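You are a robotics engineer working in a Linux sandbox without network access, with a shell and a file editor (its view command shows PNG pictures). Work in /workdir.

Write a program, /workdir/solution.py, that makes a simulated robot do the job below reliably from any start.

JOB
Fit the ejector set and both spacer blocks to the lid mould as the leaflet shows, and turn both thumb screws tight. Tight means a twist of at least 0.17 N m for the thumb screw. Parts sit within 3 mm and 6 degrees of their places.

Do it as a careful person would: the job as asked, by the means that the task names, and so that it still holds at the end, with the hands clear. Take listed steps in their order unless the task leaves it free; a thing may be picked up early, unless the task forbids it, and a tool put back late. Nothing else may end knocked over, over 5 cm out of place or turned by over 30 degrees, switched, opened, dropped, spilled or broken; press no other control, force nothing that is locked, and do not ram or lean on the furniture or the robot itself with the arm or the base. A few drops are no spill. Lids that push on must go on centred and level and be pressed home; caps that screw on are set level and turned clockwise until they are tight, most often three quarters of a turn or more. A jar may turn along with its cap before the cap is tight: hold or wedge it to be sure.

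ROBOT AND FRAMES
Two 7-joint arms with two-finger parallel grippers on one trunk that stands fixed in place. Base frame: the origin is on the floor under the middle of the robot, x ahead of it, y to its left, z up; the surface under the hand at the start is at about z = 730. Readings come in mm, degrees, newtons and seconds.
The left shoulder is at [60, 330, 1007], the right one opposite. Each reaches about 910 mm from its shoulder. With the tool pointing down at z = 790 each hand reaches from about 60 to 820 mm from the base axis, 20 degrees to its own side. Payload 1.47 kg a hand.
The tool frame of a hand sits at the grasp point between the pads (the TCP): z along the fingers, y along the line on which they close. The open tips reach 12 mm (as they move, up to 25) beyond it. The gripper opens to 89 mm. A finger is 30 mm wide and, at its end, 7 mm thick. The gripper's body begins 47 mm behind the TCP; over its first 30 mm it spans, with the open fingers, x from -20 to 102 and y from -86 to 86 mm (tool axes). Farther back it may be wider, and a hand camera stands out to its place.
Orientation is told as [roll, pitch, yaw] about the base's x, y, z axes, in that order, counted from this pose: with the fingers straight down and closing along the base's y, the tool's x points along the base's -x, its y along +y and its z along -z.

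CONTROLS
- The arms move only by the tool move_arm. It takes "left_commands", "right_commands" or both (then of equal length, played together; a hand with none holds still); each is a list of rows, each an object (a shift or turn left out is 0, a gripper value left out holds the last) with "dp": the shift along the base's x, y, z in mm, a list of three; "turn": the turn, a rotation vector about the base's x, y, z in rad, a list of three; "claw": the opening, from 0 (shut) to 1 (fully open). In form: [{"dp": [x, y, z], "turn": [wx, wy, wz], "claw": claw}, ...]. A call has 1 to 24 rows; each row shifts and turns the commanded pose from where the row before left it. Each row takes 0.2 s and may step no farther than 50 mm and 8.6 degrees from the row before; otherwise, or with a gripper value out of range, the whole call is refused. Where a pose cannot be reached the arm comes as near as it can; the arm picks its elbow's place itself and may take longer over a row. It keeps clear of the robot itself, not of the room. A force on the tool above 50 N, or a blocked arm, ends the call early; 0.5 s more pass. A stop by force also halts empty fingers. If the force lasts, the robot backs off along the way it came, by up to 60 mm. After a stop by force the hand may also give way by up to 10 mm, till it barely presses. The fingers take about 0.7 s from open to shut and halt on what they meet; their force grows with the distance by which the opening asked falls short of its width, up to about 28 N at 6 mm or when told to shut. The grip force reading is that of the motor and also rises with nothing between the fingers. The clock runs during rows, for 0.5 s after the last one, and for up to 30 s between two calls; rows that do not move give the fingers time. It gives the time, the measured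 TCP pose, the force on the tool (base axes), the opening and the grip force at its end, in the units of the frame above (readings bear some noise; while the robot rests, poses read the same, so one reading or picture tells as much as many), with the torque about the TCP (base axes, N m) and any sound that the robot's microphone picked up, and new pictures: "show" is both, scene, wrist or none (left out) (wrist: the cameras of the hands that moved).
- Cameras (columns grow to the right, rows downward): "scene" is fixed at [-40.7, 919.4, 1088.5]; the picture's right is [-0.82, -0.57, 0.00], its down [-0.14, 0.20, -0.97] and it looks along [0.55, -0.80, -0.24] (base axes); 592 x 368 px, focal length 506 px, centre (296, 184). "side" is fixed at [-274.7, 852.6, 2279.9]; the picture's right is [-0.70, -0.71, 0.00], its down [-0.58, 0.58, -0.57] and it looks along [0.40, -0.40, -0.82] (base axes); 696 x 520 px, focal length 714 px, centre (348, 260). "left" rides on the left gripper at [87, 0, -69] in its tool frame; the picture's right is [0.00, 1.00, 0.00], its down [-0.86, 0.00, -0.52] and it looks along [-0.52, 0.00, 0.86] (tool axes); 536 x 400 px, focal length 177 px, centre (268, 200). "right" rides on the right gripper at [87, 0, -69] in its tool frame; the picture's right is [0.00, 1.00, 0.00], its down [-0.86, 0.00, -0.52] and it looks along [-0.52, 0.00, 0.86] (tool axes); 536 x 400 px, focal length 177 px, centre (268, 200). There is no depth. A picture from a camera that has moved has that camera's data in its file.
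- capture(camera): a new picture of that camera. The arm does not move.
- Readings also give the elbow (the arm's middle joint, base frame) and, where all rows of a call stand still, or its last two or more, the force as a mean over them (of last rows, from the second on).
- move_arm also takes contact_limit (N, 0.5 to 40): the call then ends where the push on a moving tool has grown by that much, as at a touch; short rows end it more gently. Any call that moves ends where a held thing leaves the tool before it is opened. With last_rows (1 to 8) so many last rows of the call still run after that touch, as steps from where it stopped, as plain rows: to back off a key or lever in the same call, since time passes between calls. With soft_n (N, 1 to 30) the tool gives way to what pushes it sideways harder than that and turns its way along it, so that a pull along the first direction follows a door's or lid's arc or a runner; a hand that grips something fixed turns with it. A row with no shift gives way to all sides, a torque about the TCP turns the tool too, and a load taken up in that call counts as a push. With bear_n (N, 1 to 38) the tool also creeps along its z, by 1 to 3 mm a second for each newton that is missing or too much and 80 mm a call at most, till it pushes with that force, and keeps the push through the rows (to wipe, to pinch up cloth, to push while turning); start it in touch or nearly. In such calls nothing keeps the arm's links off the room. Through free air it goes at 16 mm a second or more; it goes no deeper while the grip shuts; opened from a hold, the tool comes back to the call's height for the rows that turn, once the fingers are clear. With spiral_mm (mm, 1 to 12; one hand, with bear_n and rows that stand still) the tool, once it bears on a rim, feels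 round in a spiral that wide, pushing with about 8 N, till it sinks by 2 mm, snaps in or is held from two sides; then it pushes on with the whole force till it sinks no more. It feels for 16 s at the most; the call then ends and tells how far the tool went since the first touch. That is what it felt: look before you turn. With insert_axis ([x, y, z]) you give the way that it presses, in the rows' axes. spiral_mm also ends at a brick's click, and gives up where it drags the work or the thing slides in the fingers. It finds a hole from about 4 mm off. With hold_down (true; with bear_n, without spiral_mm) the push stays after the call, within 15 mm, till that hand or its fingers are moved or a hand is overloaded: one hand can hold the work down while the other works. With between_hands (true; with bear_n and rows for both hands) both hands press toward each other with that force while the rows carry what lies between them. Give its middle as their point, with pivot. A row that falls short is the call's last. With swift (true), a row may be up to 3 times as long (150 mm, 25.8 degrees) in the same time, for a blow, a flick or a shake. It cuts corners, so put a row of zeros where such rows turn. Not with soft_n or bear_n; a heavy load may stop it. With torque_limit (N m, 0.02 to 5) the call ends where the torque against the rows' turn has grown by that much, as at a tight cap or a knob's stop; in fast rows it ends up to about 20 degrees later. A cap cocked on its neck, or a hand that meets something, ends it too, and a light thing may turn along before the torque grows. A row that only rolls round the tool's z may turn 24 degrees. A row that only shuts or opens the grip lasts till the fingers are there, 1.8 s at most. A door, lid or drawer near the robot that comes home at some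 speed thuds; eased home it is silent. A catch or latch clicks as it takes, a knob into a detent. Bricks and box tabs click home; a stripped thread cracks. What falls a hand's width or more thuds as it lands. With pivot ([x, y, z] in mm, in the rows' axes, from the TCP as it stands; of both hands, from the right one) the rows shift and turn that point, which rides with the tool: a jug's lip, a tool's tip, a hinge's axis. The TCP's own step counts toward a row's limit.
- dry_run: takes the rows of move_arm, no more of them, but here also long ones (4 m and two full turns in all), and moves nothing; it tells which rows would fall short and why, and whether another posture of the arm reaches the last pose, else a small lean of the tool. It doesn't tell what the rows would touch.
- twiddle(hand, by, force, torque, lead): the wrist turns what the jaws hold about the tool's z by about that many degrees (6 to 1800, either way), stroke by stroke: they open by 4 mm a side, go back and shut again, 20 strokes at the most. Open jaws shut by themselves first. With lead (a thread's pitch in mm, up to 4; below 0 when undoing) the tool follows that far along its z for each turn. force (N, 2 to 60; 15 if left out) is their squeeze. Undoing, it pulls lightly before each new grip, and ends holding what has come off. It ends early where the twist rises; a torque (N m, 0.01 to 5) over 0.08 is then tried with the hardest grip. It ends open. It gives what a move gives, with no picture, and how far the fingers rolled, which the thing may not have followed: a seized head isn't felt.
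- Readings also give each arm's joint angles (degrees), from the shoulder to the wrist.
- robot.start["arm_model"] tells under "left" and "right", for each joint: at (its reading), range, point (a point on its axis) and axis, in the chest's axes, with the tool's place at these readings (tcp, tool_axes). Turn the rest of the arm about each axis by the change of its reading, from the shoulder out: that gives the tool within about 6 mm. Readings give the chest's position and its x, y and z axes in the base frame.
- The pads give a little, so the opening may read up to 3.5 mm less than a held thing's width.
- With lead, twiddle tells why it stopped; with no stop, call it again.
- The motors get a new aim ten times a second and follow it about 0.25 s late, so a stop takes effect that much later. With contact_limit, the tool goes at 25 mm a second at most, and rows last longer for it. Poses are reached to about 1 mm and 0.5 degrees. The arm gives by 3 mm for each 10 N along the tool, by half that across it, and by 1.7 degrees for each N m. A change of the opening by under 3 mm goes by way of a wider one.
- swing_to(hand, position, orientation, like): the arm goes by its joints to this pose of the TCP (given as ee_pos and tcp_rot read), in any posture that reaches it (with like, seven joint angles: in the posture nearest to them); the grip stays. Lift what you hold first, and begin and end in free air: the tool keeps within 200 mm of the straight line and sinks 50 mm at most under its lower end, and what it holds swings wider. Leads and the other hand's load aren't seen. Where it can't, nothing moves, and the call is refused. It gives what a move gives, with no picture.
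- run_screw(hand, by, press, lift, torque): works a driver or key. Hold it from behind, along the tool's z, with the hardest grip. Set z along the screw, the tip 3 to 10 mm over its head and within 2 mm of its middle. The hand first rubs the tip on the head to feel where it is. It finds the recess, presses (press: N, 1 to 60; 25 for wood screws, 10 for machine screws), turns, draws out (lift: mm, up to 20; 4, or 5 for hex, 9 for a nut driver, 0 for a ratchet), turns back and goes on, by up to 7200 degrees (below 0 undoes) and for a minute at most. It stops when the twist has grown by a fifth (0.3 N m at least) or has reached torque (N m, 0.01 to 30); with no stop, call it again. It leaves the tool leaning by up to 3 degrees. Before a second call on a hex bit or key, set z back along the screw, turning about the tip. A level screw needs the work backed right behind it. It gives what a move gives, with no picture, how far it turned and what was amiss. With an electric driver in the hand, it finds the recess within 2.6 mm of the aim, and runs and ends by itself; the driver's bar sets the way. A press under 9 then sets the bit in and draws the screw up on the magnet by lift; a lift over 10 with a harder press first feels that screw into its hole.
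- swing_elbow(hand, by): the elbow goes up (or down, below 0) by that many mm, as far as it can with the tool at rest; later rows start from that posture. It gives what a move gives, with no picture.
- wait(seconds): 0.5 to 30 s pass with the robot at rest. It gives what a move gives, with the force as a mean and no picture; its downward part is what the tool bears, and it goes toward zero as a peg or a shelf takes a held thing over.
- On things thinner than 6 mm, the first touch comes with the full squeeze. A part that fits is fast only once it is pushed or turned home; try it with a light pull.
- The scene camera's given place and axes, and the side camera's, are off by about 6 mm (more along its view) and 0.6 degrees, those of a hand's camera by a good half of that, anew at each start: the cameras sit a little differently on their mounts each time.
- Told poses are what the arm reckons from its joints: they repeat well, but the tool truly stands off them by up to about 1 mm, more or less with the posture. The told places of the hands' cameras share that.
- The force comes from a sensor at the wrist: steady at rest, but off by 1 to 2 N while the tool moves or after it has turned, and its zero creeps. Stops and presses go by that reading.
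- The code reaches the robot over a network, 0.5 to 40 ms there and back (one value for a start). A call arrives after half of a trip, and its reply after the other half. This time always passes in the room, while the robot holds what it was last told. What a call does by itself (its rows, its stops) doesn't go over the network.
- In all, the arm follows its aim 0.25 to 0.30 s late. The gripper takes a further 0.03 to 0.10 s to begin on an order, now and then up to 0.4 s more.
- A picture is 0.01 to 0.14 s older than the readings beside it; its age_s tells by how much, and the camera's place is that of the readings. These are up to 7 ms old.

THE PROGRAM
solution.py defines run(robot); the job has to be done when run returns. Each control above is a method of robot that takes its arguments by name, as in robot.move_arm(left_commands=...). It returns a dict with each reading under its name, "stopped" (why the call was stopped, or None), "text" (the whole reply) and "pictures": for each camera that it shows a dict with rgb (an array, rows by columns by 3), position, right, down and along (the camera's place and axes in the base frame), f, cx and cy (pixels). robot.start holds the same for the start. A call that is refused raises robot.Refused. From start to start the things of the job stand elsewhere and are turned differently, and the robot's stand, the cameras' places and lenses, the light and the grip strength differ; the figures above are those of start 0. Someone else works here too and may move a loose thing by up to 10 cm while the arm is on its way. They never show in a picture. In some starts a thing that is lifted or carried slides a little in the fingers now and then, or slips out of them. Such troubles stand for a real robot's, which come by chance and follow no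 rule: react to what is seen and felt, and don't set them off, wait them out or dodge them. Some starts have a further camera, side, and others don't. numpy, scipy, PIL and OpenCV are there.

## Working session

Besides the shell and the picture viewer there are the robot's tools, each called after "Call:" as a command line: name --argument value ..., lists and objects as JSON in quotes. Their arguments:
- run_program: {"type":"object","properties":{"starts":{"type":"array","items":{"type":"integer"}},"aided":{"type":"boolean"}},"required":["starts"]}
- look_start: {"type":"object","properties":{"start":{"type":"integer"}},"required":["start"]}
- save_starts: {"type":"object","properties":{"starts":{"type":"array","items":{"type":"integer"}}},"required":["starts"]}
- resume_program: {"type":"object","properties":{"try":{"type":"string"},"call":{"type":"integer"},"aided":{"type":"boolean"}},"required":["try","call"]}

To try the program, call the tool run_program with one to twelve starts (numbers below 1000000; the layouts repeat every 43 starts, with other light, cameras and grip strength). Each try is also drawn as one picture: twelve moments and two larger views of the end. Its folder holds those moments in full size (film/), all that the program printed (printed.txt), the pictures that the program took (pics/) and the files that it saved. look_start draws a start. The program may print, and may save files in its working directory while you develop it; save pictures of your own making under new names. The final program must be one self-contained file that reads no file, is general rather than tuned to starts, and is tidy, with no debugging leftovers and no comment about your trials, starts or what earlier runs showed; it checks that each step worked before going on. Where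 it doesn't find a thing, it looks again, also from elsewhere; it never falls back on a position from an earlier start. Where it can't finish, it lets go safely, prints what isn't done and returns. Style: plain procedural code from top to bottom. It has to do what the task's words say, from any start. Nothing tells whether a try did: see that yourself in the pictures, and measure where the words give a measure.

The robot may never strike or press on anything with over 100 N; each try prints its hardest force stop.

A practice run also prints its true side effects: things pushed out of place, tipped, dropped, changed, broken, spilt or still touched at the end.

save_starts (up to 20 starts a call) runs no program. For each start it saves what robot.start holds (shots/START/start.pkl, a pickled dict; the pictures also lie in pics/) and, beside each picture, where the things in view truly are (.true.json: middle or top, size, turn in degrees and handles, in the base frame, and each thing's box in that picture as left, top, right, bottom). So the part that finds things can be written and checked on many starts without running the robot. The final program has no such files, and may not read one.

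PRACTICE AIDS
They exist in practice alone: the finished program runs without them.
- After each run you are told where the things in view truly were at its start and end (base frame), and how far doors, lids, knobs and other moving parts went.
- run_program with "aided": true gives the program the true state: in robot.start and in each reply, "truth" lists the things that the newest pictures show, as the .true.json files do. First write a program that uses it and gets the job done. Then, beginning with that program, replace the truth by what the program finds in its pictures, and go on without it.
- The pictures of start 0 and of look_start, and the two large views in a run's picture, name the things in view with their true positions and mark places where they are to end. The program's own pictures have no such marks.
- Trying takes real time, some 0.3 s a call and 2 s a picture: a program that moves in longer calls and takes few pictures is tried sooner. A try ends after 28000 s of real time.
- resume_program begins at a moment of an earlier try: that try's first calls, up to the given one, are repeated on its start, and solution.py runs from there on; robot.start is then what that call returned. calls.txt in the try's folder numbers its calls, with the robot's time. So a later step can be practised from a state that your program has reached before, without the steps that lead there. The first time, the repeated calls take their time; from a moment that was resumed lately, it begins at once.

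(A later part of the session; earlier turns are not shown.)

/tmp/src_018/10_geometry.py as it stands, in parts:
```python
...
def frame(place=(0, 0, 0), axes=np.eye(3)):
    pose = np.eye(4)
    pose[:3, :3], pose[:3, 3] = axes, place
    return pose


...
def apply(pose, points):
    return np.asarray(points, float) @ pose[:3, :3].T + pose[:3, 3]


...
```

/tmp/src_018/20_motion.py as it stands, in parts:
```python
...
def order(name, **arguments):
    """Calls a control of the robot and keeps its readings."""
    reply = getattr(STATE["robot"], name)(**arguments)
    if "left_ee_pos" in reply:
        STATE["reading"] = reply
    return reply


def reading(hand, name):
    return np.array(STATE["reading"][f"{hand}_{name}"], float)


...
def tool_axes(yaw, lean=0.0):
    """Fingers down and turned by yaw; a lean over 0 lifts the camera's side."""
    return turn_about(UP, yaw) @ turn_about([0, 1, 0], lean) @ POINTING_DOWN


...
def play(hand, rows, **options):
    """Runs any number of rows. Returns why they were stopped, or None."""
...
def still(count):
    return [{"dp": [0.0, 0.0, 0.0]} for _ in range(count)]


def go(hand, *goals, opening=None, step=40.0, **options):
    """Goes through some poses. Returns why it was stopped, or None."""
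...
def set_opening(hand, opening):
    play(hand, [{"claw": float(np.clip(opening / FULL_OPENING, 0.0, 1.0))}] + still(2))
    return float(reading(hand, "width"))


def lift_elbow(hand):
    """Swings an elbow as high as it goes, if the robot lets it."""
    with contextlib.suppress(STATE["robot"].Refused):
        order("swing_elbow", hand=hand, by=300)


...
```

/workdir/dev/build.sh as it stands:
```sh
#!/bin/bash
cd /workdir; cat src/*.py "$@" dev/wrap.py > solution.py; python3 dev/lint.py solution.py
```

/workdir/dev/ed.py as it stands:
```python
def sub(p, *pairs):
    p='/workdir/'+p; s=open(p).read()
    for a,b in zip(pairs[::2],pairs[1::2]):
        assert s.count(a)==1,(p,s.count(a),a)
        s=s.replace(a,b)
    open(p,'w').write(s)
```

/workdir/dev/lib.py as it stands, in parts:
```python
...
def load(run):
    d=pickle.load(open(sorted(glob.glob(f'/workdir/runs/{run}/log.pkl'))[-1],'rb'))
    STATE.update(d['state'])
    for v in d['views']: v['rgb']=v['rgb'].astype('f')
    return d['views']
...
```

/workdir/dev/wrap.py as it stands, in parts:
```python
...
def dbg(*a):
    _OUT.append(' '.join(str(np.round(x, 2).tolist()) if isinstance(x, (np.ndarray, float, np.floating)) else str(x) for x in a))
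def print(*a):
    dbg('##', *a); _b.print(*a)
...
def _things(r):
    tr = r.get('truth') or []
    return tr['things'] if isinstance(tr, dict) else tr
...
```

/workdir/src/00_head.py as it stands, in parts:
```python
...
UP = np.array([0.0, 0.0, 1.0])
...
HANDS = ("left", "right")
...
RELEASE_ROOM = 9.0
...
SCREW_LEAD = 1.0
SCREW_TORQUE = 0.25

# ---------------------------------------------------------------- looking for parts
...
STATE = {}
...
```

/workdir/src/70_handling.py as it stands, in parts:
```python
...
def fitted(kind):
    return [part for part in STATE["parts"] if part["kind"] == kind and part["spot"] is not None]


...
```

```bash
cd /workdir && cat src/70_handling.py src/90_run.py
```

```text
# ---------------------------------------------------------------- picking up and setting down

def held_pose(hand):
    return tool_pose(hand) @ STATE["held"][hand]["in hand"]


def take_hold(part, plan):
    """Goes to a part, makes sure that it is still there, and shuts the fingers on it."""
    hand, kind, grip, opening = plan["hand"], part["kind"], plan["grip"], plan["opening"]
    part["pose"] = plan["start"]
    top = apply(part["pose"], part_skin(kind))[:, 2].max()
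    grasp = part["pose"] @ grip
    travel(hand, moved(grasp, UP * (max(top + 16, STATE["mould"][2, 3] + 56) - lowest_point(grasp, opening))), opening)
    STATE["tag"] = "hover " + kind  # dbg
    view = look(hand)
    if not confirm(part, view, 4.0):
        lose(part, middle_of(kind, part["pose"]))
        raise Trouble(f"the {kind} is not where it was")
    for other in miss_parts([view]):
        raise Trouble(f"the {other} is not where it was")
    grasp = part["pose"] @ grip
    gap = lowest_point(tool_pose(hand), opening) - top
    if go(hand, at_height(grasp, tool_pose(hand)[2, 3] - gap + 6), step=5.0, contact_limit=5) \
            or (go(hand, grasp, step=4.0, contact_limit=5) and pose_gap(tool_pose(hand), grasp)[0] > 2.5):
        STATE["blocked"].append((hand, grasp))
        lose(part, middle_of(kind, part["pose"]))
        raise Trouble(f"the fingers met something at the {kind}")
    if pose_gap(tool_pose(hand), grasp)[0] > 0.9:
        shift(hand, 0.7 * (grasp[:3, 3] - tool_pose(hand)[:3, 3]))
    if not -4.0 < set_opening(hand, 0) - plan["width"] < 2.5:
        set_opening(hand, opening)
        STATE["blocked"].append((hand, grasp))
        lose(part, middle_of(kind, part["pose"]))
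        raise Trouble(f"the fingers did not close well on the {kind}")
    error = inverse(tool_pose(hand)) @ grasp
    pitch = Rotation.from_matrix(error[:3, :3]).as_rotvec(degrees=True)[1]
    part["in hand"] = frame(error[:3, 3] * [1, 0, 1], turn_about([0, 1, 0], pitch)) @ inverse(grip)
    part["width"], part["stayed"] = plan["width"], False
    STATE["held"][hand] = part


def check_hold(hand):
    """Looks how the held part sits in the fingers, where it may have slid. False if that cannot be made out."""
    part = STATE["held"][hand]
    STATE["tag"] = "held " + part["kind"]  # dbg
    kind, view, pose = part["kind"], look(hand), held_pose(hand)
    slides = np.append(0, np.arange(2.5, 16, 0.5))
    match = edge_match([view], kind, [moved(pose, -slide * UP) for slide in slides], not_along=UP)
    if match.max() > match[0] + 0.15:
        pose = moved(pose, -slides[match.argmax()] * UP)
    if match.max() < least_match(kind) and not is_round(kind):
        swung = [nudged(view["tool"], [0, 0, 0, 0, pitch, 0]) @ part["in hand"] for pitch in range(-16, 17, 2)]
        pose = best_shift([view], kind, swung, 45, 1.5, plane=view["tool"][:3, [0, 2]].T)[0][1]
    freedom = [0.4, 0.2, 0.2, 0.5, 1.0, 0.3] if is_round(kind) else [3, 0.3, 2, 0.5, 3, 0.5]
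    pose = refine([view], kind, pose, np.array(freedom), about=view["tool"] @ frame([0, 0, 15]))
    dbg("hold", match[0], match.max(), slides[match.argmax()], edge_match([view], kind, [pose]), pose[:3, 3] - held_pose(hand)[:3, 3], pose_gap(pose, held_pose(hand))[1])
    mark(view, kind, held_pose(hand), pose)  # dbg
    if edge_match([view], kind, [pose])[0] < 0.8 * least_match(kind):
        return False
    part["in hand"] = inverse(view["tool"]) @ pose
    return True


def nudge(hand, pose, gain=0.7, **options):
    """Shifts the held part to a pose's height and most of the way sideways; the joints stick a little."""
    return shift(hand, (pose[:3, 3] - held_pose(hand)[:3, 3]) * [gain, gain, 1], **options)


def let_go(hand):
    part = STATE["held"][hand]
    part["pose"], STATE["held"][hand] = held_pose(hand), None
    set_opening(hand, part["width"] + RELEASE_ROOM)


def set_down(hand, pose, drop=0.0):
    """Sets the held part down where it can rest, and leaves it to be looked at again."""
    part = STATE["held"][hand]
    carry(hand, moved(pose, (drop + 15) * UP))
    check_hold(hand)
    go(hand, moved(pose, (drop + 10) * UP) @ inverse(part["in hand"]))
    nudge(hand, moved(pose, -6 * UP), step=2.0, contact_limit=4)
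    let_go(hand)
    top = apply(pose, part_skin(part["kind"]))[:, 2].max()
    shift(hand, UP * (top + 15 - lowest_point(tool_pose(hand), 40)), step=12.0)
    part["pose"] = tidied(part["kind"], pose)


# ---------------------------------------------------------------- fitting

def fitted(kind):
    return [part for part in STATE["parts"] if part["kind"] == kind and part["spot"] is not None]


def home_of(kind, spot):
    return STATE["mould"] @ frame([*spot, PARTS[kind]["level"]])


def entry_of(kind, home):
    """The pose at which a part first meets its counterpart, as that was last seen."""
    entry = moved(home, PARTS[kind]["travel"] * UP)
    mates = apply(entry, [[x, y, 0] for x, y in PARTS[kind]["mates"]])
    if kind in ("spring sleeve", "pin plate", "back plate"):
        seen = np.array([apply(pillar["pose"], [0, 0, 70]) for pillar in fitted("guide pillar")])
    elif kind in ("ejector pin", "thumb screw"):
        plate = fitted("pin plate" if kind == "ejector pin" else "back plate")[0]
        seen = apply(plate["pose"], [[x, y, 10] for x, y in PARTS[kind]["spots"]])
    else:
        return entry
    seen = seen[np.linalg.norm(mates[:, None] - seen, axis=2).argmin(1)]
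    turn = heading_of(seen[0] - seen[-1]) - heading_of(mates[0] - mates[-1])
    dbg("entry", (seen - mates)[:, :2])
    return frame(entry[:3, 3] + (seen - mates).mean(0) * [1, 1, 0], turn_about(UP, turn) @ entry[:3, :3])


def misalignment(kind, pose, wanted):
    """How far a part is beside a pose, in x and y of that pose, and how far its turn shifts its mates."""
    relative = inverse(wanted) @ pose
    return np.array([relative[0, 3], relative[1, 3], relative[1, 0] * PARTS[kind]["mates"][0][1]])


def mate_gap(difference):
    return np.hypot(np.abs(difference[..., 0]) + np.abs(difference[..., 2]), difference[..., 1])


def line_up(hand, pose):
    """Brings the held part to a pose just over its counterpart. True if it touches on the way."""
    part = STATE["held"][hand]
    if go(hand, moved(pose, 2 * UP) @ inverse(part["in hand"]), step=2.5, contact_limit=3):
        return True
    for _ in range(3):
        if nudge(hand, pose, contact_limit=3):
            return True
        if np.linalg.norm(misalignment(part["kind"], held_pose(hand), pose)[:2]) < 0.35:
            break
    return False


def engage(hand, entry, tries):
    """Lowers the held part until it is well into its counterpart, feeling round where it is not."""
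    part = STATE["held"][hand]
    kind, arm = part["kind"], PARTS[part["kind"]]["mates"][0][1]
    doubt = 0.6 if tool_pose(hand)[2, 2] < -0.8 else 1.1
    guesses = STATE["random"].standard_t(3, (1500, 3)) * [doubt, 0.6, 0.4 * bool(arm)]
    weights, aim = np.ones(len(guesses)), np.zeros(3)
    for attempt in range(tries):
        pose = nudged(entry, [aim[0], aim[1], 2.5, 0, 0, np.degrees(aim[2] / max(arm, 1))])
        line_up(hand, pose)
        for limit in (3, 7):
            stopped = shift(hand, UP * (entry[2, 3] - 6.5 - held_pose(hand)[2, 3]), step=1.2, contact_limit=limit)
            depth = entry[2, 3] - held_pose(hand)[2, 3]
            dbg("engage", aim, misalignment(kind, held_pose(hand), entry), "depth", depth, bool(stopped))
            if depth > 4.5:
                return
            if depth < 0.7:
                break
        beside_recess = kind == "ejector pin" and depth < -3
        if depth < -1.5 and not beside_recess:
            part["in hand"] = inverse(tool_pose(hand)) @ moved(held_pose(hand), depth * UP)
        weights *= np.where(mate_gap(guesses - misalignment(kind, held_pose(hand), entry)) < 0.9, 0.1, 1.0)
        aim = guesses[((mate_gap(guesses[:400, None] - guesses) < 0.9) @ weights).argmax()]
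        shift(hand, 4 * UP)
        if beside_recess and attempt > 0:
            break
    raise Trouble(f"the {kind} does not go on")


def push_home(hand, goal):
    """Takes the held part down to a pose, with growing force. Returns how far it stays above."""
    for limit in (7, 12, 16):
        stopped = nudge(hand, moved(goal, -1.5 * UP), 1.0, step=4.0, contact_limit=limit)
        left = held_pose(hand)[2, 3] - goal[2, 3]
        dbg("push", left, misalignment(STATE["held"][hand]["kind"], held_pose(hand), goal), bool(stopped))
        if not stopped or left < 1.0:
            break
    return left


def press_home(part, home):
    """Presses on a part in its place with the finger tips. Returns how far its top stands too high."""
    kind, opening = part["kind"], 17 if part["kind"] == "spring sleeve" else 0
    STATE["refused"], choices, others = [], [], surroundings(part)
    for hand, lean in itertools.product(HANDS, (0, 15, 30)):
        axes = tool_axes(0 if is_round(kind) else 90, lean)
        tips = frame(UP * PARTS[kind]["height"] - axes @ [-HALF_FINGER * bool(lean), 0, finger_reach(opening)], axes)
        cost, pose, _ = best_stand(hand, home @ symmetries(kind), tips, [(0, (opening,), 8)], others, 45, 20)
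        if pose is not None:
            cost += pose_gap(tool_pose(hand), pose)[0] / 100
            choices.append((cost, hand, pose @ tips))
    if not choices:
        raise Trouble(f"the {kind} cannot be pressed home")
    _, hand, touch = min(choices, key=lambda choice: choice[0])
    take_turn(hand)
    height = max(touch[2, 3] + part["pose"][2, 3] - home[2, 3] + 10, STATE["mould"][2, 3] + 135)
    travel(hand, at_height(touch, height), opening)
    go(hand, at_height(touch, tool_pose(hand)[2, 3] - 4))
    go(hand, moved(touch, -4 * UP), step=3.0, contact_limit=9)
    left = tool_pose(hand)[2, 3] - touch[2, 3]
    dbg("press", kind, left)
    return hand, left


def tighten(hand, part, home):
    """Runs a thumb screw in until the wrist feels it tight and it sits on the back plate."""
    STATE["held"][hand] = None
    for _ in range(5):
        reply = order("twiddle", hand=hand, by=1800, force=20, torque=SCREW_TORQUE, lead=SCREW_LEAD)
        if "rose to the torque" in reply["text"]:
            part["pose"] = moved(home, UP * (SCREW_SEAT - PARTS["thumb screw"]["level"]))
            return
    lose(part, home[:3, 3])
    raise Trouble("the thumb screw does not get tight")


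def check_place(hand, part, home):
    """Looks that a part sits in its place, and notes how it and what the next part goes on now stand."""
    rise(hand, 128)
    set_opening(hand, 80)
    STATE["tag"] = "after " + part["kind"]  # dbg
    view = look(hand)
    part["pose"] = home
    seen = pin_is_seated([view], home) if part["kind"] == "ejector pin" else confirm(part, view, 1.0)
    if not seen or pose_gap(part["pose"], home)[0] > 3:
        lose(part, home[:3, 3])
        raise Trouble(f"the {part['kind']} is not seen in its place")
    beneath = {"spring sleeve": "guide pillar", "pin plate": "guide pillar", "thumb screw": "back plate"}
    for other in fitted(beneath.get(part["kind"])):
        if np.linalg.norm(other["pose"][:2, 3] - home[:2, 3]) < 100:
            confirm(other, view, 1.0)


def fit_once(part, home):
    """One go at getting a part into its place. False if it could only be brought into a better position."""
    kind = part["kind"]
    beside, above = np.split(middle_of(kind, part["pose"]) - middle_of(kind, home), [2])
    nearly = 5 if kind == "thumb screw" or part.pop("pressed", False) else PARTS[kind]["travel"] - 3
    in_place = np.linalg.norm(beside) < 3 and above < nearly and part["pose"][2, 2] > 0.99
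    left = np.inf
    if not in_place or kind == "thumb screw":
        plan = plan_move(part, home @ symmetries(kind), True)
        if plan is None:
            set_aside(part)
            return False
        hand, home = plan["hand"], plan["target"]
        take_hold(part, plan)
        if not in_place:
            entry = entry_of(kind, home)
            carry(hand, moved(entry, 16 * UP))
            engage(hand, entry, 10 if check_hold(hand) else 4)
            left = plan["drop"] + push_home(hand, moved(home, plan["drop"] * UP))
        if kind == "thumb screw" and tool_pose(hand)[2, 2] < -0.995:
            tighten(hand, part, home)
            home, left = part["pose"], np.inf
        else:
            let_go(hand)
            if kind == "thumb screw":
                part["pose"] = home
                return False
    if left > 1.0:
        hand, left = press_home(part, home)
        part["pressed"] = True
        if abs(left) > 2.0:
            lose(part, home[:3, 3])
            raise Trouble(f"the {kind} is not felt at its height")
    check_place(hand, part, home)
    return True


def set_aside(part):
    """Lays a part down where, and as, it can be taken better; pushes it into the open if it cannot be taken."""
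    for turns in PARTS[part["kind"]]["asides"]:
        plan = plan_move(part, resting_places(part, turns), False)
        if plan is not None:
            take_hold(part, plan)
            set_down(plan["hand"], plan["target"], plan["drop"])
            return
    push = plan_push(part)
    if push is not None:
        hand, start, way = push
        take_turn(hand)
        travel(hand, at_height(start, *clear_heights([start], gripper_skin(0), skyline())), 0)
        if not go(hand, start, step=5.0, contact_limit=4):
            shift(hand, way, step=5.0, contact_limit=8)
            shift(hand, -5 * unit(way))
    lose(part, middle_of(part["kind"], part["pose"]))
    raise Trouble(f"the {part['kind']} cannot be taken as it lay")


def lay_down(hand):
    """Sets the held part down on a free stretch of the board, if there is one where this grip fits."""
    part = STATE["held"][hand]
    check_hold(hand)
    part["pose"], STATE["refused"] = held_pose(hand), []
    drops = [(drop / 2, (part["width"] + RELEASE_ROOM,), drop) for drop in (0, 4, 8, 12)]
    for turns in PARTS[part["kind"]]["asides"]:
        places = resting_places(part, turns).reshape(-1, 4, 4)
        _, pose, drop = best_stand(hand, places, inverse(part["in hand"]), drops, surroundings(part), 64, 20)
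        if pose is not None:
            set_down(hand, pose, drop[2])
            return


def free_hands():
    """Lays down whatever is still held, and lifts both hands clear."""
    for hand in HANDS:
        part = STATE["held"][hand]
        if part is not None:
            try:
                lay_down(hand)
            except Trouble as trouble:
                print(trouble)
        if STATE["held"][hand] is not None:
            let_go(hand)
        elif reading(hand, "width") > 2 and reading(hand, "grasp_force") > 3:
            set_opening(hand, reading(hand, "width") + RELEASE_ROOM)
        if part is not None and part["pose"] is not None:
            lose(part, middle_of(part["kind"], part["pose"]))
        rise(hand, 130)


def fit(kind, spot):
    """Fits one part, finding it again and starting over where a step fails."""
    dbg("=====", kind, spot)
    home = home_of(kind, spot)
    for _ in range(10):
        try:
            for part in 2 * STATE["parts"]:
                if part["pose"] is None and (part["kind"] == kind or part.get("misses", 0) < 2):
                    find(part)
            loose = [part for part in STATE["parts"]
                     if part["kind"] == kind and part["spot"] is None and part["pose"] is not None]
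            if not loose:
                raise Impossible(f"one {kind} is nowhere to be seen")
            part = min(loose, key=lambda other: pose_gap(other["pose"], home)[0] - 1000 * ("near" in other))
            if fit_once(part, home):
                part["spot"] = spot
                return
        except Trouble as trouble:
            print(f"{trouble}; trying again")
            free_hands()
    raise Impossible(f"one {kind} could not be fitted")


# ---------------------------------------------------------------- the job

def start_state(robot):
    STATE.clear()
    STATE.update({"robot": robot, "reading": robot.start, "mould": frame(WORK_AREA_MIDDLE), "mount": {},
                  "parts": [], "blocked": [], "step": (None, None), "random": np.random.default_rng(0),
                  "offset": dict.fromkeys(HANDS, frame()), "held": dict.fromkeys(HANDS)})
    for hand in HANDS:
        picture = robot.start["pictures"][hand]
        camera = frame(picture["position"], np.array([picture["right"], picture["down"], picture["along"]]).T)
        STATE["mount"][hand] = inverse(tool_pose(hand)) @ camera


def get_ready():
    """Finds the mould and calibrates both hands' cameras on it, until the two agree where it is."""
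    for _ in range(3):
        try:
            STATE["mould"] = find_mould()
            park("right")
            STATE["mould"] = calibrate("left")
            park("left")
            seen = calibrate("right")
            distance, angle = pose_gap(seen, STATE["mould"])
            if distance > 6 or angle > 2:
                raise Trouble("the two hands do not agree where the mould is")
            STATE["offset"]["right"] = STATE["mould"] @ inverse(seen)
            return
        except Trouble as trouble:
            print(f"{trouble}; trying again")
            for hand in HANDS:
                park(hand)
    raise Impossible("the lid mould could not be located")


def run(robot):
    steps = [(kind, spot) for kind, shape in PARTS.items() for spot in shape["spots"]]
    start_state(robot)
    try:
        get_ready()
        take_stock()
        while steps:
            STATE["step"] = steps[0]
            fit(*steps[0])
            steps.pop(0)
    except (Impossible, Trouble, robot.Refused) as reason:
        print(f"Stopping: {reason}. Not fitted: {', '.join(kind for kind, _ in steps)}.")
    with contextlib.suppress(Trouble, robot.Refused):
        free_hands()
    for hand in HANDS:
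        with contextlib.suppress(Trouble, robot.Refused):
            park(hand)
```

```bash
cd /workdir && ls runs | tail -20 && for d in runs/02[2-6]*; do echo == $d; cat $d/printed.txt | cut -c1-900; done; cat dev/wrap.py
```

```text
020_start76
020_start78
020_start83
021_start189540
021_start19330
021_start322978
021_start378502
021_start450734
021_start465483
021_start59722
021_start631804
021_start643082
021_start681592
021_start746976
021_start933199
022_start378502
023_start933199
024_start643082
025_start643082
026_start643082
== runs/022_start378502
screw 43 w 24.0 [(43.0, -135.0), (-33.0, 64.0)]
  tool yaw 179.7 Mz 0.14 
  tool yaw 179.0 Mz 0.13 
  tool yaw 178.7 Mz 0.19 
  tool yaw 177.9 Mz 0.19 
  tool yaw 177.2 Mz 0.19 
  tool yaw 176.5 Mz 0.22 [(43.0, -138.0), (-33.0, 62.0)]
screw -33 w 24.9 [(43.0, -138.0), (-33.0, 62.0)]
  tool yaw -179.9 Mz 0.12 
  tool yaw 179.3 Mz 0.19 
  tool yaw 179.0 Mz 0.21 [(43.0, -138.0), (-33.0, 61.0)]
== runs/023_start933199
screw -6 w 24.8 [(-6.0, -86.0), (-82.0, 59.0)]
  tool yaw 179.7 Mz 0.18 
  tool yaw 178.8 Mz 0.14 
  tool yaw 178.5 Mz 0.1 
  tool yaw 177.7 Mz 0.13 
  tool yaw 177.4 Mz 0.09 
  tool yaw 176.6 Mz 0.13 
  tool yaw 176.1 Mz 0.15 
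  tool yaw 175.3 Mz 0.16 
  tool yaw 175.0 Mz 0.13 
  tool yaw 174.1 Mz 0.09 
  tool yaw 173.8 Mz 0.09 
  tool yaw 173.0 Mz 0.11 
  tool yaw 172.5 Mz 0.1 
  tool yaw 171.9 Mz 0.07 
screw -82 w 24.8 [(-5.0, -88.0), (-81.0, 58.0)]
  tool yaw -179.8 Mz 0.23 [(-5.0, -88.0), (-81.0, 58.0)]
== runs/024_start643082
screw -6 w 24.7 [(-5.0, -56.0), (-81.0, 60.0)]
  tool yaw 179.8 Mz 0.08 
  tool yaw 179.0 Mz 0.12 
  tool yaw 178.6 Mz 0.08 
  tool yaw 177.7 Mz 0.13 
  tool yaw 177.3 Mz 0.1 
  tool yaw 176.9 Mz 0.13 
  tool yaw 176.0 Mz 0.11 
  tool yaw 175.7 Mz 0.11 
  tool yaw 174.8 Mz 0.13 
  tool yaw 174.5 Mz 0.11 
  tool yaw 173.7 Mz 0.11 
  tool yaw 173.3 Mz 0.12 
  tool yaw 172.5 Mz 0.16 
  tool yaw 172.1 Mz 0.17 
screw -82 w 24.7 [(-6.0, -63.0), (-82.0, 59.0)]
  tool yaw 179.6 Mz 0.15 
  tool yaw 178.9 Mz 0.19 
  tool yaw 178.6 Mz 0.25 [(-6.0, -64.0), (-82.0, 58.0)]
== runs/025_start643082
screw -6 w 24.7 27.6 [-0.2  0.1  0. ] 4/4:-0.09 8/8:-0.04 12/12:-0.03 16/16:-0.04 20/20:-0.03 24/24:-0.03 28/28:-0.02 32/32:-0.01 36/36:-0.02 40/40:-0.02 44/44:-0.02 48/48:-0.02 44/44:0.03 40/40:0.03 36/36:0.02 32/32:0.00 28/28:0.03 24/24:0.04 20/20:0.03 16/16:0.03 12/12:0.04 8/8:0.06 4/4:0.15 0/0:0.16 -4/-3:0.18 -7/-5:0.22 -12/-5:0.16 -16/-5:0.18
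screw -82 w 24.7 27.6 [-0.6  0.2  0.2] 3/-1:-0.21 7/0:-0.17 12/0:-0.10 16/1:-0.08 19/3:-0.27 24/7:-0.27 28/11:-0.15 32/15:-0.11 36/19:-0.06 40/23:-0.04 44/27:-0.02 48/31:-0.02 44/27:0.04 40/23:0.05 36/19:0.10 32/17:0.06 28/14:0.14 24/10:0.21 21/8:0.21 17/5:0.30 12/2:0.33
== runs/026_start643082
1030.0 None 49.0 [597.9  -8.  871.9] [ 0.9  0.6 49.7] 155.0
739.0 the twist at the wrist rose to the torque asked for 31.0 [596.8  -7.4 870. ] [  -0.7   -0.8 -163.8] 17.6
w 23.9 28.1 [3.4 0.6 0.2] -2/-1:0.17 -4/-2:0.24 -6/-4:0.26 -8/-5:0.27 -10/-6:0.29 -12/-8:0.31 -14/-9:0.35


import builtins as _b, pickle as _pk, traceback as _tb, time as _tm, sys as _sys
_OUT = []
_VIEWS = []
_CALLS = []
def dbg(*a):
    _OUT.append(' '.join(str(np.round(x, 2).tolist()) if isinstance(x, (np.ndarray, float, np.floating)) else str(x) for x in a))
def print(*a):
    dbg('##', *a); _b.print(*a)
def mark(view, kind, before, after, others=()):
    _VIEWS[view['id']].setdefault('marks', []).append((kind, before, after, others))
_SEARCHES = []
def _things(r):
    tr = r.get('truth') or []
    return tr['things'] if isinstance(tr, dict) else tr
def note_search(part, views, low, high, samples, apart, seats, results):
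    k = part['kind']
    tr = {tuple(t['centre']): t for v in views for t in _things(_VIEWS[v['id']]) if t['name'] == k}
    _SEARCHES.append(dict(kind=k, views=[v['id'] for v in views], args=(low, high, samples, apart, seats), results=results, truth=list(tr.values()), parts=[dict(p) for p in STATE['parts'] if p is not part]))
    dbg('search', len(_SEARCHES) - 1, k, samples, *['%.2f/%d/%.1f' % (a, min([np.linalg.norm(middle_of(k, P) - c) for c in tr], default=-1), P[2, 2]) for a, P in results[:3]], (middle_of(k, results[0][1]) - STATE['mould'][:3, 3]).round())
    if samples < 50000: mark(views[len(views) // 2], k, results[1][1], results[0][1])
_order = order
def order(name, **kw):
    stack = [f.name for f in _tb.extract_stack()[:-1] if f.name not in ('play', '<module>', '<listcomp>')]
    if len(_CALLS) > 1400: raise RuntimeError('call cap')
    try:
        r = _order(name, **kw)
    except Exception as e:
        dbg('REFUSED', name, e); raise
    _CALLS.append((name, kw, {k: v for k, v in r.items() if k != 'pictures'}))
    h = kw.get('hand') or ('left' if 'left_commands' in kw else 'right')
    if h + '_ee_pos' in r:
        known = ('left_', 'right_', 'chest', 'time_s', 'left joints', 'right joints')
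        extra = [l[:70] for l in r['text'].split('\n') if not l.startswith(known)]
        dbg(len(_CALLS), '%.0fs' % r['time_s'], '/'.join(s for s in stack[-3:]), h[0], r[h + '_ee_pos'], r[h + '_tcp_rot'], 'F', np.round(r.get(h + '_mean force', r[h + '_contact_force']), 1), 'M', r[h + '_moment'], 'w', r[h + '_width'], r[h + '_grasp_force'], *extra)
    else:
        dbg(len(_CALLS), name, r['text'][:400].replace('\n', ' | '))
    return r
_as_view = as_view
def as_view(hand, picture):
    v = _as_view(hand, picture)
    stack = [f.name for f in _tb.extract_stack()[:-1]]
    _VIEWS.append(dict(v, rgb=np.asarray(picture['rgb'], np.uint8), call=len(_CALLS), stack=stack[-5:], truth=STATE['reading'].get('truth'), tag=STATE.get('tag')))
    v['id'] = len(_VIEWS) - 1
    tag = STATE.pop('tag', None) or ''
    tr = STATE['reading'].get('truth') or []
    tr = tr['things'] if isinstance(tr, dict) else tr
    tr = sorted([t for t in tr if t['name'] in tag], key=lambda t: np.linalg.norm(np.array(t['centre']) - v['tool'][:3, 3]))[:1]
    dbg('   view', len(_VIEWS) - 1, tag, *[(t['centre'], t['yaw'], t['tilt']) for t in tr])
    return v
_run = run
def run(robot):
    t = _tm.time()
    try:
        _run(robot)
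    except Exception:
        dbg(_tb.format_exc()); _b.print(_tb.format_exc()[-600:])
    dbg('real', _tm.time() - t, 'cpu', _tm.process_time())
    open('log.txt', 'w').write('\n'.join(_OUT) + '\n')
    _pk.dump({'views': _VIEWS, 'calls': _CALLS, 'searches': _SEARCHES, 'state': {k: v for k, v in STATE.items() if k not in ('robot', 'reading', 'views')}}, open('log.pkl', 'wb'))
```

```bash
cd /workdir && grep -n -i twiddle runs/021_start*/calls.txt | cut -c1-260 | head -60
```

```text
runs/021_start189540/calls.txt:399:399 775.5 s twiddle
runs/021_start189540/calls.txt:400:400 831.0 s twiddle
runs/021_start189540/calls.txt:429:429 930.6 s twiddle
runs/021_start189540/calls.txt:430:430 986.4 s twiddle
runs/021_start19330/calls.txt:402:402 751.0 s twiddle
runs/021_start19330/calls.txt:403:403 805.7 s twiddle
runs/021_start19330/calls.txt:432:432 904.8 s twiddle
runs/021_start19330/calls.txt:433:433 960.0 s twiddle
runs/021_start322978/calls.txt:395:395 743.4 s twiddle
runs/021_start322978/calls.txt:396:396 800.1 s twiddle
runs/021_start322978/calls.txt:426:426 899.5 s twiddle
runs/021_start322978/calls.txt:427:427 955.8 s twiddle
runs/021_start378502/calls.txt:457:457 895.9 s twiddle
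runs/021_start378502/calls.txt:458:458 951.0 s twiddle
runs/021_start378502/calls.txt:487:487 1052.6 s twiddle
runs/021_start378502/calls.txt:488:488 1109.3 s twiddle
runs/021_start450734/calls.txt:414:414 739.3 s twiddle
runs/021_start450734/calls.txt:415:415 794.1 s twiddle
runs/021_start450734/calls.txt:445:445 894.1 s twiddle
runs/021_start450734/calls.txt:446:446 951.0 s twiddle
runs/021_start465483/calls.txt:403:403 752.4 s twiddle
runs/021_start465483/calls.txt:404:404 807.8 s twiddle
runs/021_start465483/calls.txt:432:432 905.4 s twiddle
runs/021_start465483/calls.txt:433:433 961.8 s twiddle
runs/021_start59722/calls.txt:391:391 731.3 s twiddle
runs/021_start59722/calls.txt:392:392 786.8 s twiddle
runs/021_start59722/calls.txt:422:422 884.3 s twiddle
runs/021_start59722/calls.txt:423:423 940.5 s twiddle
runs/021_start631804/calls.txt:443:443 796.0 s twiddle
runs/021_start631804/calls.txt:444:444 851.9 s twiddle
runs/021_start631804/calls.txt:481:481 958.6 s twiddle
runs/021_start631804/calls.txt:482:482 1015.1 s twiddle
runs/021_start643082/calls.txt:402:402 788.5 s twiddle
runs/021_start643082/calls.txt:403:403 854.1 s twiddle
runs/021_start643082/calls.txt:434:434 955.2 s twiddle
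runs/021_start643082/calls.txt:435:435 1011.1 s twiddle
runs/021_start681592/calls.txt:396:396 753.0 s twiddle
runs/021_start681592/calls.txt:397:397 808.8 s twiddle
runs/021_start681592/calls.txt:427:427 908.9 s twiddle
runs/021_start681592/calls.txt:428:428 964.2 s twiddle
runs/021_start746976/calls.txt:405:405 760.2 s twiddle
runs/021_start746976/calls.txt:406:406 815.0 s twiddle
runs/021_start746976/calls.txt:435:435 916.2 s twiddle
runs/021_start746976/calls.txt:436:436 970.6 s twiddle
runs/021_start933199/calls.txt:540:540 1068.1 s twiddle
runs/021_start933199/calls.txt:541:541 1134.2 s twiddle
runs/021_start933199/calls.txt:569:569 1231.7 s twiddle
runs/021_start933199/calls.txt:570:570 1287.1 s twiddle
```

```bash
cd /workdir && cat > dev/tw.py <<'E'
import pickle,glob,sys,numpy as np
for d in sorted(glob.glob('runs/%s_*'%sys.argv[1])):
    try: L=pickle.load(open(d+'/log.pkl','rb'))
    except Exception as e: continue
    C=L['calls']
    for i,(n,kw,r) in enumerate(C):
        if n=='twiddle':
            h=kw['hand'];p=C[i-1][2] if i else r
            print(d[5:],i+1,h[0],'j7 %.0f->%.0f'%(p[h+'_joint angles'][6],r[h+'_joint angles'][6]),'rolled',r['fingers rolled'],'%.0fs'%(r['time_s']-p['time_s']),'dxyz',np.round(np.array(r[h+'_ee_pos'])-p[h+'_ee_pos'],1),'w',r[h+'_width'],'g',p[h+'_grasp_force'],(r['stopped'] or '')[22:60])
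E
python3 dev/tw.py 018; python3 -c "
import pickle,glob
s=pickle.load(open(glob.glob('shots/*/start.pkl')[0],'rb'))
print([j['range'] for j in s['arm_model']['left']['joints']] if isinstance(s['arm_model']['left'],dict) and 'joints' in s['arm_model']['left'] else s['arm_model']['left'])"
```

```text
018_start36 396 r j7 38->154 rolled 1030.0 61s dxyz [ 0.9 -0.3 -3.5] w 37.6 g 25.2 
018_start36 397 r j7 154->13 rolled 603.0 55s dxyz [-0.4 -1.  -1. ] w 37.2 g 0.0  rose to the torque asked for
018_start36 427 r j7 38->159 rolled 1030.0 61s dxyz [ 0.1  0.7 -2.3] w 36.4 g 24.8 
018_start36 428 r j7 159->12 rolled 594.0 56s dxyz [-0.8 -0.2 -0.9] w 37.2 g 0.1  rose to the torque asked for
018_start45 401 r j7 41->150 rolled 1020.0 61s dxyz [-0.8 -0.7 -3.2] w 37.1 g 25.4 
018_start45 402 r j7 150->20 rolled 627.0 55s dxyz [-0.4 -0.5 -1.6] w 36.5 g 0.0  rose to the torque asked for
018_start45 432 r j7 41->158 rolled 1020.0 61s dxyz [ 0.4 -0.3 -3.4] w 37.8 g 26.6 
018_start45 433 r j7 158->26 rolled 618.0 56s dxyz [ 0.5 -0.7 -1.4] w 37.1 g 0.2  rose to the torque asked for
018_start59 423 r j7 24->175 rolled 1060.0 62s dxyz [ 0.4 -0.6 -2.2] w 36.4 g 27.9 
018_start59 424 r j7 175->-2 rolled 572.0 55s dxyz [-0.9  0.2 -1. ] w 36.4 g 0.1  rose to the torque asked for
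018_start59 453 r j7 38->152 rolled 1020.0 61s dxyz [-0.9  0.2 -2. ] w 37.7 g 27.1 
018_start59 454 r j7 152->15 rolled 627.0 56s dxyz [-0.2 -1.  -1.5] w 37.2 g 0.1  rose to the torque asked for
018_start63 401 r j7 32->162 rolled 1040.0 62s dxyz [-1.4 -0.8 -3.1] w 37.4 g 21.6 
018_start63 402 r j7 162->14 rolled 591.0 56s dxyz [ 1.2 -0.2 -0.8] w 37.1 g 0.0  rose to the torque asked for
018_start63 432 r j7 38->159 rolled 1030.0 62s dxyz [ 0.3 -0.9 -3.9] w 36.0 g 21.6 
018_start63 433 r j7 159->14 rolled 617.0 56s dxyz [-0.7  1.  -1.5] w 36.4 g 0.2  rose to the torque asked for
018_start71 401 r j7 41->162 rolled 1030.0 63s dxyz [ 0.1 -0.8 -3.6] w 37.4 g 27.7 
018_start71 402 r j7 162->15 rolled 617.0 56s dxyz [-0.5  1.  -0.9] w 36.7 g 0.1  rose to the torque asked for
018_start71 432 r j7 34->157 rolled 1030.0 63s dxyz [-0.6  0.1 -2.3] w 37.4 g 28.2 
018_start71 433 r j7 157->23 rolled 617.0 56s dxyz [-0.3 -0.3 -2.1] w 37.1 g 0.1  rose to the torque asked for
018_start79 395 r j7 30->161 rolled 1040.0 63s dxyz [ 0.4 -0.6 -2.7] w 37.7 g 27.5 
018_start79 396 r j7 161->12 rolled 592.0 56s dxyz [-1.   0.7 -2.2] w 37.4 g 0.0  rose to the torque asked for
018_start79 426 r j7 37->159 rolled 1030.0 63s dxyz [-0.9 -0.2 -2.2] w 36.6 g 27.7 
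018_start79 427 r j7 159->13 rolled 617.0 56s dxyz [ 0.2 -0.7 -1.4] w 35.9 g 0.1  rose to the torque asked for
018_start82 405 r j7 62->149 rolled 1000.0 61s dxyz [-0.2 -0.3  3.2] w 36.5 g 28.2 
018_start82 406 r j7 149->0 rolled 733.0 64s dxyz [ 0.9 -1.2 -2.2] w 36.5 g 0.1  rose to the torque asked for
018_start82 434 r j7 41->150 rolled 1010.0 60s dxyz [-1.5  0.6 -3.3] w 36.7 g 27.7 
018_start82 435 r j7 150->17 rolled 629.0 54s dxyz [-0.1 -0.7 -0.6] w 35.9 g 0.1  rose to the torque asked for
018_start84 404 l j7 -42->-151 rolled 1010.0 61s dxyz [-0.7  0.1 -2.7] w 37.4 g 27.7 
018_start84 405 l j7 -151->-11 rolled 619.0 55s dxyz [ 0.8  0.2 -2.1] w 35.9 g 0.0  rose to the torque asked for
018_start84 436 r j7 29->156 rolled 1030.0 62s dxyz [ 0.8 -1.2 -2.8] w 37.4 g 28.3 
018_start84 437 r j7 156->4 rolled 593.0 55s dxyz [ 0.2  0.9 -0.8] w 36.3 g 0.1  rose to the torque asked for
{'at': [38.44, -18.23, -14.44, 116.83, -4.5, 80.72, -154.51], 'range': [[-175.0, 175.0], [-116.0, 118.0], [-175.0, 175.0], [-3.0, 181.0], [-175.0, 175.0], [-95.0, 178.0], [-175.0, 175.0]], 'point': [[60.0, 330.0, 0.0], [60.0, 330.0, 0.0], [-11.8, 387.0, 278.3], [34.2, 367.2, 294.2], [353.3, 222.4, 316.3], [353.3, 222.4, 316.3], [422.2, 189.6, 219.5]], 'axis': [[0.0, 0.0, -1.0], [0.6217, 0.7833, 0.0], [0.245, -0.1945, -0.9498], [0.4165, 0.9058, -0.078], [-0.8918, 0.4237, 0.1583], [0.4291, 0.9033, -0.0006], [-0.0025, 0.0018, 1.0]], 'slides': [False, False, False, False, False, False, False], 'tcp': [422.6, 189.3, 69.7], 'tool_axes': [[-1.0, -0.0014, -0.0025], [-0.0014, 1.0, -0.0019], [0.0025, -0.0018, -1.0]]}
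```

```bash
cd /workdir && grep -n "twist_borne" src/*.py; python3 - <<'E'
exec(open('dev/ed.py').read())
sub('src/70_handling.py',
'''def tighten(hand, part, home):
    """Runs a thumb screw in until the wrist feels it tight and it sits on the back plate."""
''',
'''def twist_borne(hand, part):
    """Grips the thumb screw under the hand and turns it on in small steps. Returns the twist that it bears at rest."""
    play(hand, 3 * [{"turn": (np.radians(20) * UP).tolist()}])
    zero, twists = reading(hand, "moment")[2], [0.0, 0.0]
    set_opening(hand, 0)
    for _ in range(35):
        play(hand, [{"turn": (np.radians(-2) * UP).tolist()}] + still(1))
        twists.append(reading(hand, "moment")[2] - zero)
        if sorted(twists)[-2] >= SCREW_TORQUE:
            break
    dbg("twists", np.array(twists[2:]), reading(hand, "grasp_force"))
    set_opening(hand, part["width"] + RELEASE_ROOM + 3)
    return sorted(twists)[-2]


def tighten(hand, part, home):
    """Runs a thumb screw in until it stops, and draws it up until the wrist feels that it is tight."""
''',
'''        if "rose to the torque" in reply["text"]:
''',
'''        if reply["stopped"] and twist_borne(hand, part) >= LEAST_SCREW_TORQUE:
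''')
sub('src/00_head.py','SCREW_TORQUE = 0.25\n','SCREW_TORQUE = 0.27\nLEAST_SCREW_TORQUE = 0.22\n')
E
cat > dev/x_torque4.py <<'E'


def run(robot):
    STATE.clear()
    STATE.update({"robot": robot, "reading": robot.start, "mould": frame((498,-95,742)), "mount": {},
                  "parts": [], "blocked": [], "step": (None, None), "random": np.random.default_rng(0),
                  "offset": dict.fromkeys(HANDS, frame()), "held": dict.fromkeys(HANDS)})
    h=min(HANDS,key=lambda a:reading(a,"ee_pos")[2]);y=reading(h,"ee_pos")[1]
    def rel():
        th=_things(order("capture",camera=h))
        s=min([t for t in th if t['name']=='thumb screw'],key=lambda t:abs(t['centre'][1]-y));p=[t for t in th if t['name']=='back plate'][0]
        return s['yaw']-p['yaw']
    part={"width":25}
    tighten(h,part,frame())
    print([l for l in _OUT if l.startswith('twists')])
    # independent check: undo by 60 deg, then tighten again up to the same angle
    m0=reading(h,"moment")[2];r0=rel();y0=reading(h,"tcp_rot")[2];w=set_opening(h,0);out=[]
    for step in [6]*14+[-4]*30:
        play(h,[{"turn":[0,0,np.radians(step)]}])
        m=reading(h,"moment")[2]-m0;a=(rel()-r0+180)%360-180
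        out.append('%d:%.2f'%(a,m))
        if step<0 and a<=0: break
    print('w',w,reading(h,"grasp_force"),' '.join(out))
E
dev/build.sh dev/x_torque4.py
```

```text
(no output)
```

Call:
resume_program --try "021_start643082" --call 401 --aided true

```text
start 643082: the program ran to its end; ended at 892 s after 80 calls; force stops 0; side effects: mould screw is still touched; picture: runs/027_start643082/film.png
truly, at the start (base frame, mm): pin plate middle [648.0, 225.0, 756.0], turned -90.0 degrees; back plate middle [648.0, -315.0, 756.0], turned -90.0 degrees; guide pillar middle [443.0, -237.0, 777.0], turned -90.0 degrees; spring sleeve middle [376.0, -244.0, 740.0], turned -21.0 degrees; spacer block middle [526.0, 191.0, 766.0], turned -114.0 degrees; guide pillar middle [443.0, -287.0, 777.0], turned -90.0 degrees; spring sleeve middle [372.0, -168.0, 740.0], turned 143.0 degrees; spacer block middle [533.0, -297.0, 766.0], turned -83.0 degrees; ejector pin middle [443.0, 294.0, 778.0], turned -90.0 degrees; ejector pin middle [443.0, 248.0, 778.0], turned -90.0 degrees; ejector pin middle [443.0, 202.0, 778.0], turned -90.0 degrees; ejector pin middle [443.0, 156.0, 778.0], turned -90.0 degrees; thumb screw middle [443.0, -339.0, 768.0], turned -90.0 degrees; thumb screw middle [443.0, -393.0, 768.0], turned -90.0 degrees; lid mould middle [598.0, -45.0, 774.0], turned -90.0 degrees; mould kit board middle [558.0, -45.0, 748.0], turned -90.0 degrees
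truly, at the end (base frame, mm): pin plate middle [598.0, -46.0, 819.0], turned -91.0 degrees; back plate middle [598.0, -46.0, 829.0], turned -91.0 degrees; guide pillar middle [599.0, 33.0, 807.0], turned -95.0 degrees; spring sleeve middle [598.0, -124.0, 804.0], turned -21.0 degrees; spacer block middle [526.0, 191.0, 766.0], turned -114.0 degrees; guide pillar middle [597.0, -123.0, 807.0], turned -95.0 degrees; spacer block middle [533.0, -297.0, 766.0], turned -83.0 degrees; ejector pin middle [624.0, -93.0, 788.0], turned -107.0 degrees; thumb screw middle [599.0, -8.0, 838.0], turned -70.0 degrees; thumb screw middle [443.0, -393.0, 768.0], turned -90.0 degrees; lid mould middle [598.0, -45.0, 774.0], turned -90.0 degrees; mould kit board middle [558.0, -45.0, 748.0], turned -90.0 degrees; leaflet middle [877.0, -110.0, 863.0], turned -88.0 degrees; reject base with a missing corner middle [270.0, 660.0, 861.0], turned 98.0 degrees; ribbed case lid middle [120.0, 690.0, 864.0], turned -7.0 degrees; card case middle [120.0, 690.0, 861.0], turned -7.0 degrees
['twists [0.25, 0.33, 0.31] 27.9']
w 24.3 28.0 0:-0.18 3:-0.22 10:-0.24 16:-0.16 22:-0.08 28:-0.02 34:-0.01 40:0.00 46:-0.01 52:-0.02 58:0.01 64:-0.02 70:-0.01 76:0.01 72:0.03 68:0.03 64:0.03 60:0.02 56:0.02 52:0.03 48:0.04 44:0.02 40:0.03 36:0.02 32:0.04 28:0.04 24:0.06 20:0.14 16:0.14 14:0.22 12:0.20 9:0.29 6:0.29 3:0.30 0:0.34
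```

```bash
cd /workdir && cat dev/x_torque2.py; sed -n 1,113p src/55_travel.py
```

```text
def run(robot):
    STATE.clear()
    STATE.update({"robot": robot, "reading": robot.start, "mould": frame((498,-95,742)), "mount": {},
                  "parts": [], "blocked": [], "step": (None, None), "random": np.random.default_rng(0),
                  "offset": dict.fromkeys(HANDS, frame()), "held": dict.fromkeys(HANDS)})
    h="right"
    T={1205:((497,43),(498,-33)),1387:((549,-6),(547,-82)),1110:((597,-6),(598,-82))}
    def rel(y):
        th=_things(order("capture",camera="right"))
        s=min([t for t in th if t['name']=='thumb screw'],key=lambda t:abs(t['centre'][1]-y));p=[t for t in th if t['name']=='back plate'][0]
        return s['yaw']-p['yaw']
    for x,y in T[min(T,key=lambda t:abs(t-robot.start["time_s"]))]:
        go(h,frame([x,y,930],tool_axes(180)),opening=38)
        go(h,frame([x,y,866],tool_axes(180)),step=5.0,contact_limit=5)
        m0=reading(h,"moment")[2];r0=rel(y);w=set_opening(h,0);out=[]
        for step in [4]*12+[-4]*16:
            play(h,[{"turn":[0,0,np.radians(step/2)]}]*2)
            m=reading(h,"moment")[2]-m0
            out.append('%d/%d:%.2f'%(round(reading(h,"tcp_rot")[2]%360-180),(rel(y)-r0+180)%360-180,m))
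            if m>0.3: break
        print('screw',y,'w',w,reading(h,"grasp_force"),reading(h,"contact_force"),' '.join(out))
        set_opening(h,38)
        go(h,frame([x,y,930],tool_axes(180)))
# ---------------------------------------------------------------- getting about

def skyline(without=None):
    """The heights that a moving hand has to stay above: close over the board, with more room over other things."""
    heights = ndimage.maximum_filter(height_map(surroundings(without) + [(STATE["mould"], LEAFLET)]), 11)
    return heights + np.where(heights < STATE["mould"][2, 3] + 1, 15, 18).astype(np.float32)


def clear_heights(poses, cloud, heights):
    """For each of some poses, the least z at which points that ride with it stay above a height map."""
    poses = np.array(poses)
    points = cloud @ poses[:, :3, :3].transpose(0, 2, 1) + poses[:, None, :3, 3]
    return poses[:, 2, 3] + (height_under(heights, points[..., :2]) - points[..., 2]).max(1)


def lowest_point(pose, opening):
    return apply(pose, gripper_skin(opening))[:, 2].min()


def follow(hand, poses, goal, step, **options):
    """Goes straight up to the first of some poses, through them, and straight down to a goal."""
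    stopped = go(hand, poses[0], step=step / 2) if poses[0][2, 3] > tool_pose(hand)[2, 3] + 1 else None
    stopped = stopped or go(hand, *poses[1:], step=step, **options)
    if not stopped and max(pose_gap(tool_pose(hand), drawn_in(hand, poses[-1], FULL_REACH))) > 20:
        stopped = "the pose is out of reach"
    if not stopped and is_steep(goal):
        lift_elbow(hand)
    if not stopped and poses[-1][2, 3] > goal[2, 3] + 1:
        stopped = go(hand, goal, step=step / 2)
    if stopped:
        raise Trouble(f"the {hand} arm did not get there: {stopped}")


def travel(hand, goal, opening):
    """Takes an empty hand to a pose, high enough to pass over a part whose place is not known."""
    poses = [tool_pose(hand)] + poses_between(hand, tool_pose(hand), goal, 36.0, 7.0)
    cloud = np.concatenate([gripper_skin(opening), gripper_skin(round(float(reading(hand, "width")))), wrist_skin()])
    needed = clear_heights(poses, cloud, np.maximum(skyline(), float(STATE["mould"][2, 3] + 115)))
    needed = ndimage.maximum_filter1d(np.maximum(needed, [pose[2, 3] for pose in poses]), 3)
    heights = np.minimum(np.maximum.accumulate(needed), np.maximum.accumulate(needed[::-1])[::-1])
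    follow(hand, list(map(at_height, poses, heights)), goal, 48.0, opening=opening)


def carry(hand, place):
    """Carries the held part to a pose: low, and by the way on which a fall would do the least harm."""
    part, start = STATE["held"][hand], tool_pose(hand)
    goal, body = place @ inverse(part["in hand"]), apply(part["in hand"], part_skin(part["kind"]))
    cloud = np.concatenate([gripper_skin(part["width"]), body, wrist_skin()])
    may_swing = not is_round(part["kind"])
    heights = skyline(part) + 8 * may_swing
    ground = ndimage.minimum_filter(height_map(surroundings(part), 150.0), 17)
    turns = [start] + poses_between(hand, start, goal)

    def way_by(corner, points):
        poses = [start] + poses_between(hand, start, corner, 18.0, 7.0)
        poses += poses_between(hand, corner, at_height(goal, start[2, 3]), 18.0, 7.0)
        needed = clear_heights(poses, points, heights)
        needed[[0, -1]] = np.maximum(needed[[0, -1]], [start[2, 3], goal[2, 3]])
        needed = ndimage.grey_closing(ndimage.maximum_filter1d(needed, 3), 3)
        poses = np.array(list(map(at_height, poses, needed)))
        middles = (poses @ np.append(body.mean(0), 1))[:, None, :2]
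        falls = (poses[:, 2, :3] @ body.T).min(1) + needed - height_under(ground, middles)[:, 0]
        across = (middles[:, 0] - STATE["mould"][:2, 3]) @ STATE["mould"][:2, 0]
        astray = np.abs(across - np.clip(across, *SAFE_STRIP))
        return ((falls + 15) ** 1.5 * (1 + np.abs(np.gradient(needed)) / 25) * (1 + astray / 12)).sum(), poses

    detours = itertools.product((0.3, 0.8), range(-120, 121, 30), range(-120, 121, 40), (0, len(turns) // 2, -1))
    corners = [frame([*(start[:2, 3] + share * (goal - start)[:2, 3] + [x, y]), start[2, 3]], turns[turned][:3, :3])
               for share, x, y, turned in detours]
    corners.sort(key=lambda corner: way_by(corner, cloud[::7])[0])
    ways = (way_by(corner, cloud)[1] for corner in corners)
    ways = (poses for poses in ways if all(reach_cost(hand, pose) < np.inf for pose in poses[2:-2]))
    for poses in itertools.islice(ways, 0, 60, 5):
        if within_reach(hand, poses[::-(len(poses) // 8 + 1)][::-1]):
            break
    else:
        poses = way_by(turns[len(turns) // 2], cloud)[1]
    follow(hand, poses, goal, 26.0, **({"contact_limit": 8} if may_swing else {}))


def rise(hand, height):
    """Lifts the lowest point of a hand to a height over the board, unless it is higher."""
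    way = STATE["mould"][2, 3] + height - lowest_point(tool_pose(hand), 40)
    if way > 2:
        go(hand, moved(tool_pose(hand), way * UP), step=25.0)


def park(hand):
    """Takes a hand up and out to its own side, unless it is there."""
    side = np.sign(SHOULDER[hand][1])
    pose = frame([340, side * max(420, side * STATE["mould"][1, 3] + 400), 1000], tool_axes(180))
    if pose_gap(tool_pose(hand), pose)[0] > 20:
        rise(hand, max(140, height_map(surroundings()).max() + 15 - STATE["mould"][2, 3]))
        go(hand, pose)
    if pose_gap(tool_pose(hand), pose)[0] > 20:
        rise(hand, 205)
        swing(hand, pose)
    if pose_gap(tool_pose(hand), pose)[0] > 20:
        raise Trouble(f"the {hand} arm does not get out of the way")


def take_turn(hand):
    """Parks the other hand, and brings this arm's elbow back up if it has strayed or is stretched out."""
    park(HANDS[1 - HANDS.index(hand)])
    elbow = (reading(hand, "elbow") - SHOULDER[hand]) @ turn_about(UP, bearing(hand, apply(tool_pose(hand), WRIST)))
    joints = reading(hand, "joint angles")
    if abs(elbow[1]) > 110 or np.abs(joints[[2, 4]]).max() > 65 or joints[3] < 33:
        rise(hand, 205)
        pose = frame([470, np.sign(SHOULDER[hand][1]) * 250, 1010], tool_axes(180))
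        go(hand, pose)
        swing(hand, pose)
```

```bash
cd /workdir && cat > dev/x_after.py <<'E'


_job = run
def run(robot):
    _job(robot)
    print(' | '.join(l for l in _OUT if l.startswith('twists')))
    h = "right" if STATE["mould"][1, 3] < 0 else "left"
    def rel(y):
        th=_things(order("capture",camera=h))
        s=min([t for t in th if t['name']=='thumb screw'],key=lambda t:abs(t['centre'][1]-y));p=[t for t in th if t['name']=='back plate'][0]
        return s['yaw']-p['yaw']
    for part in fitted("thumb screw"):
        x, y, z = apply(part["pose"], [0, 0, 0])
        z = STATE["mould"][2, 3] + 124
        go(h,frame([x,y,z+90],tool_axes(180)),opening=38)
        lift_elbow(h)
        go(h,frame([x,y,z+30],tool_axes(180)))
        go(h,frame([x,y,z],tool_axes(180)),step=5.0,contact_limit=5)
        m0=reading(h,"moment")[2];r0=rel(y);w=set_opening(h,0);out=[]
        for step in range(25):
            play(h,[{"turn":[0,0,np.radians(-1.5)]}]+still(1))
            m=reading(h,"moment")[2]-m0
            out.append('%.2f'%m)
            if m>0.215: break
        print('END screw: bore',' '.join(out[-4:]),'after',len(out),'steps; it turned',(rel(y)-r0+180)%360-180)
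        set_opening(h,38)
        go(h,frame([x,y,z+90],tool_axes(180)))
E
dev/build.sh dev/x_after.py
```

```text
(no output)
```

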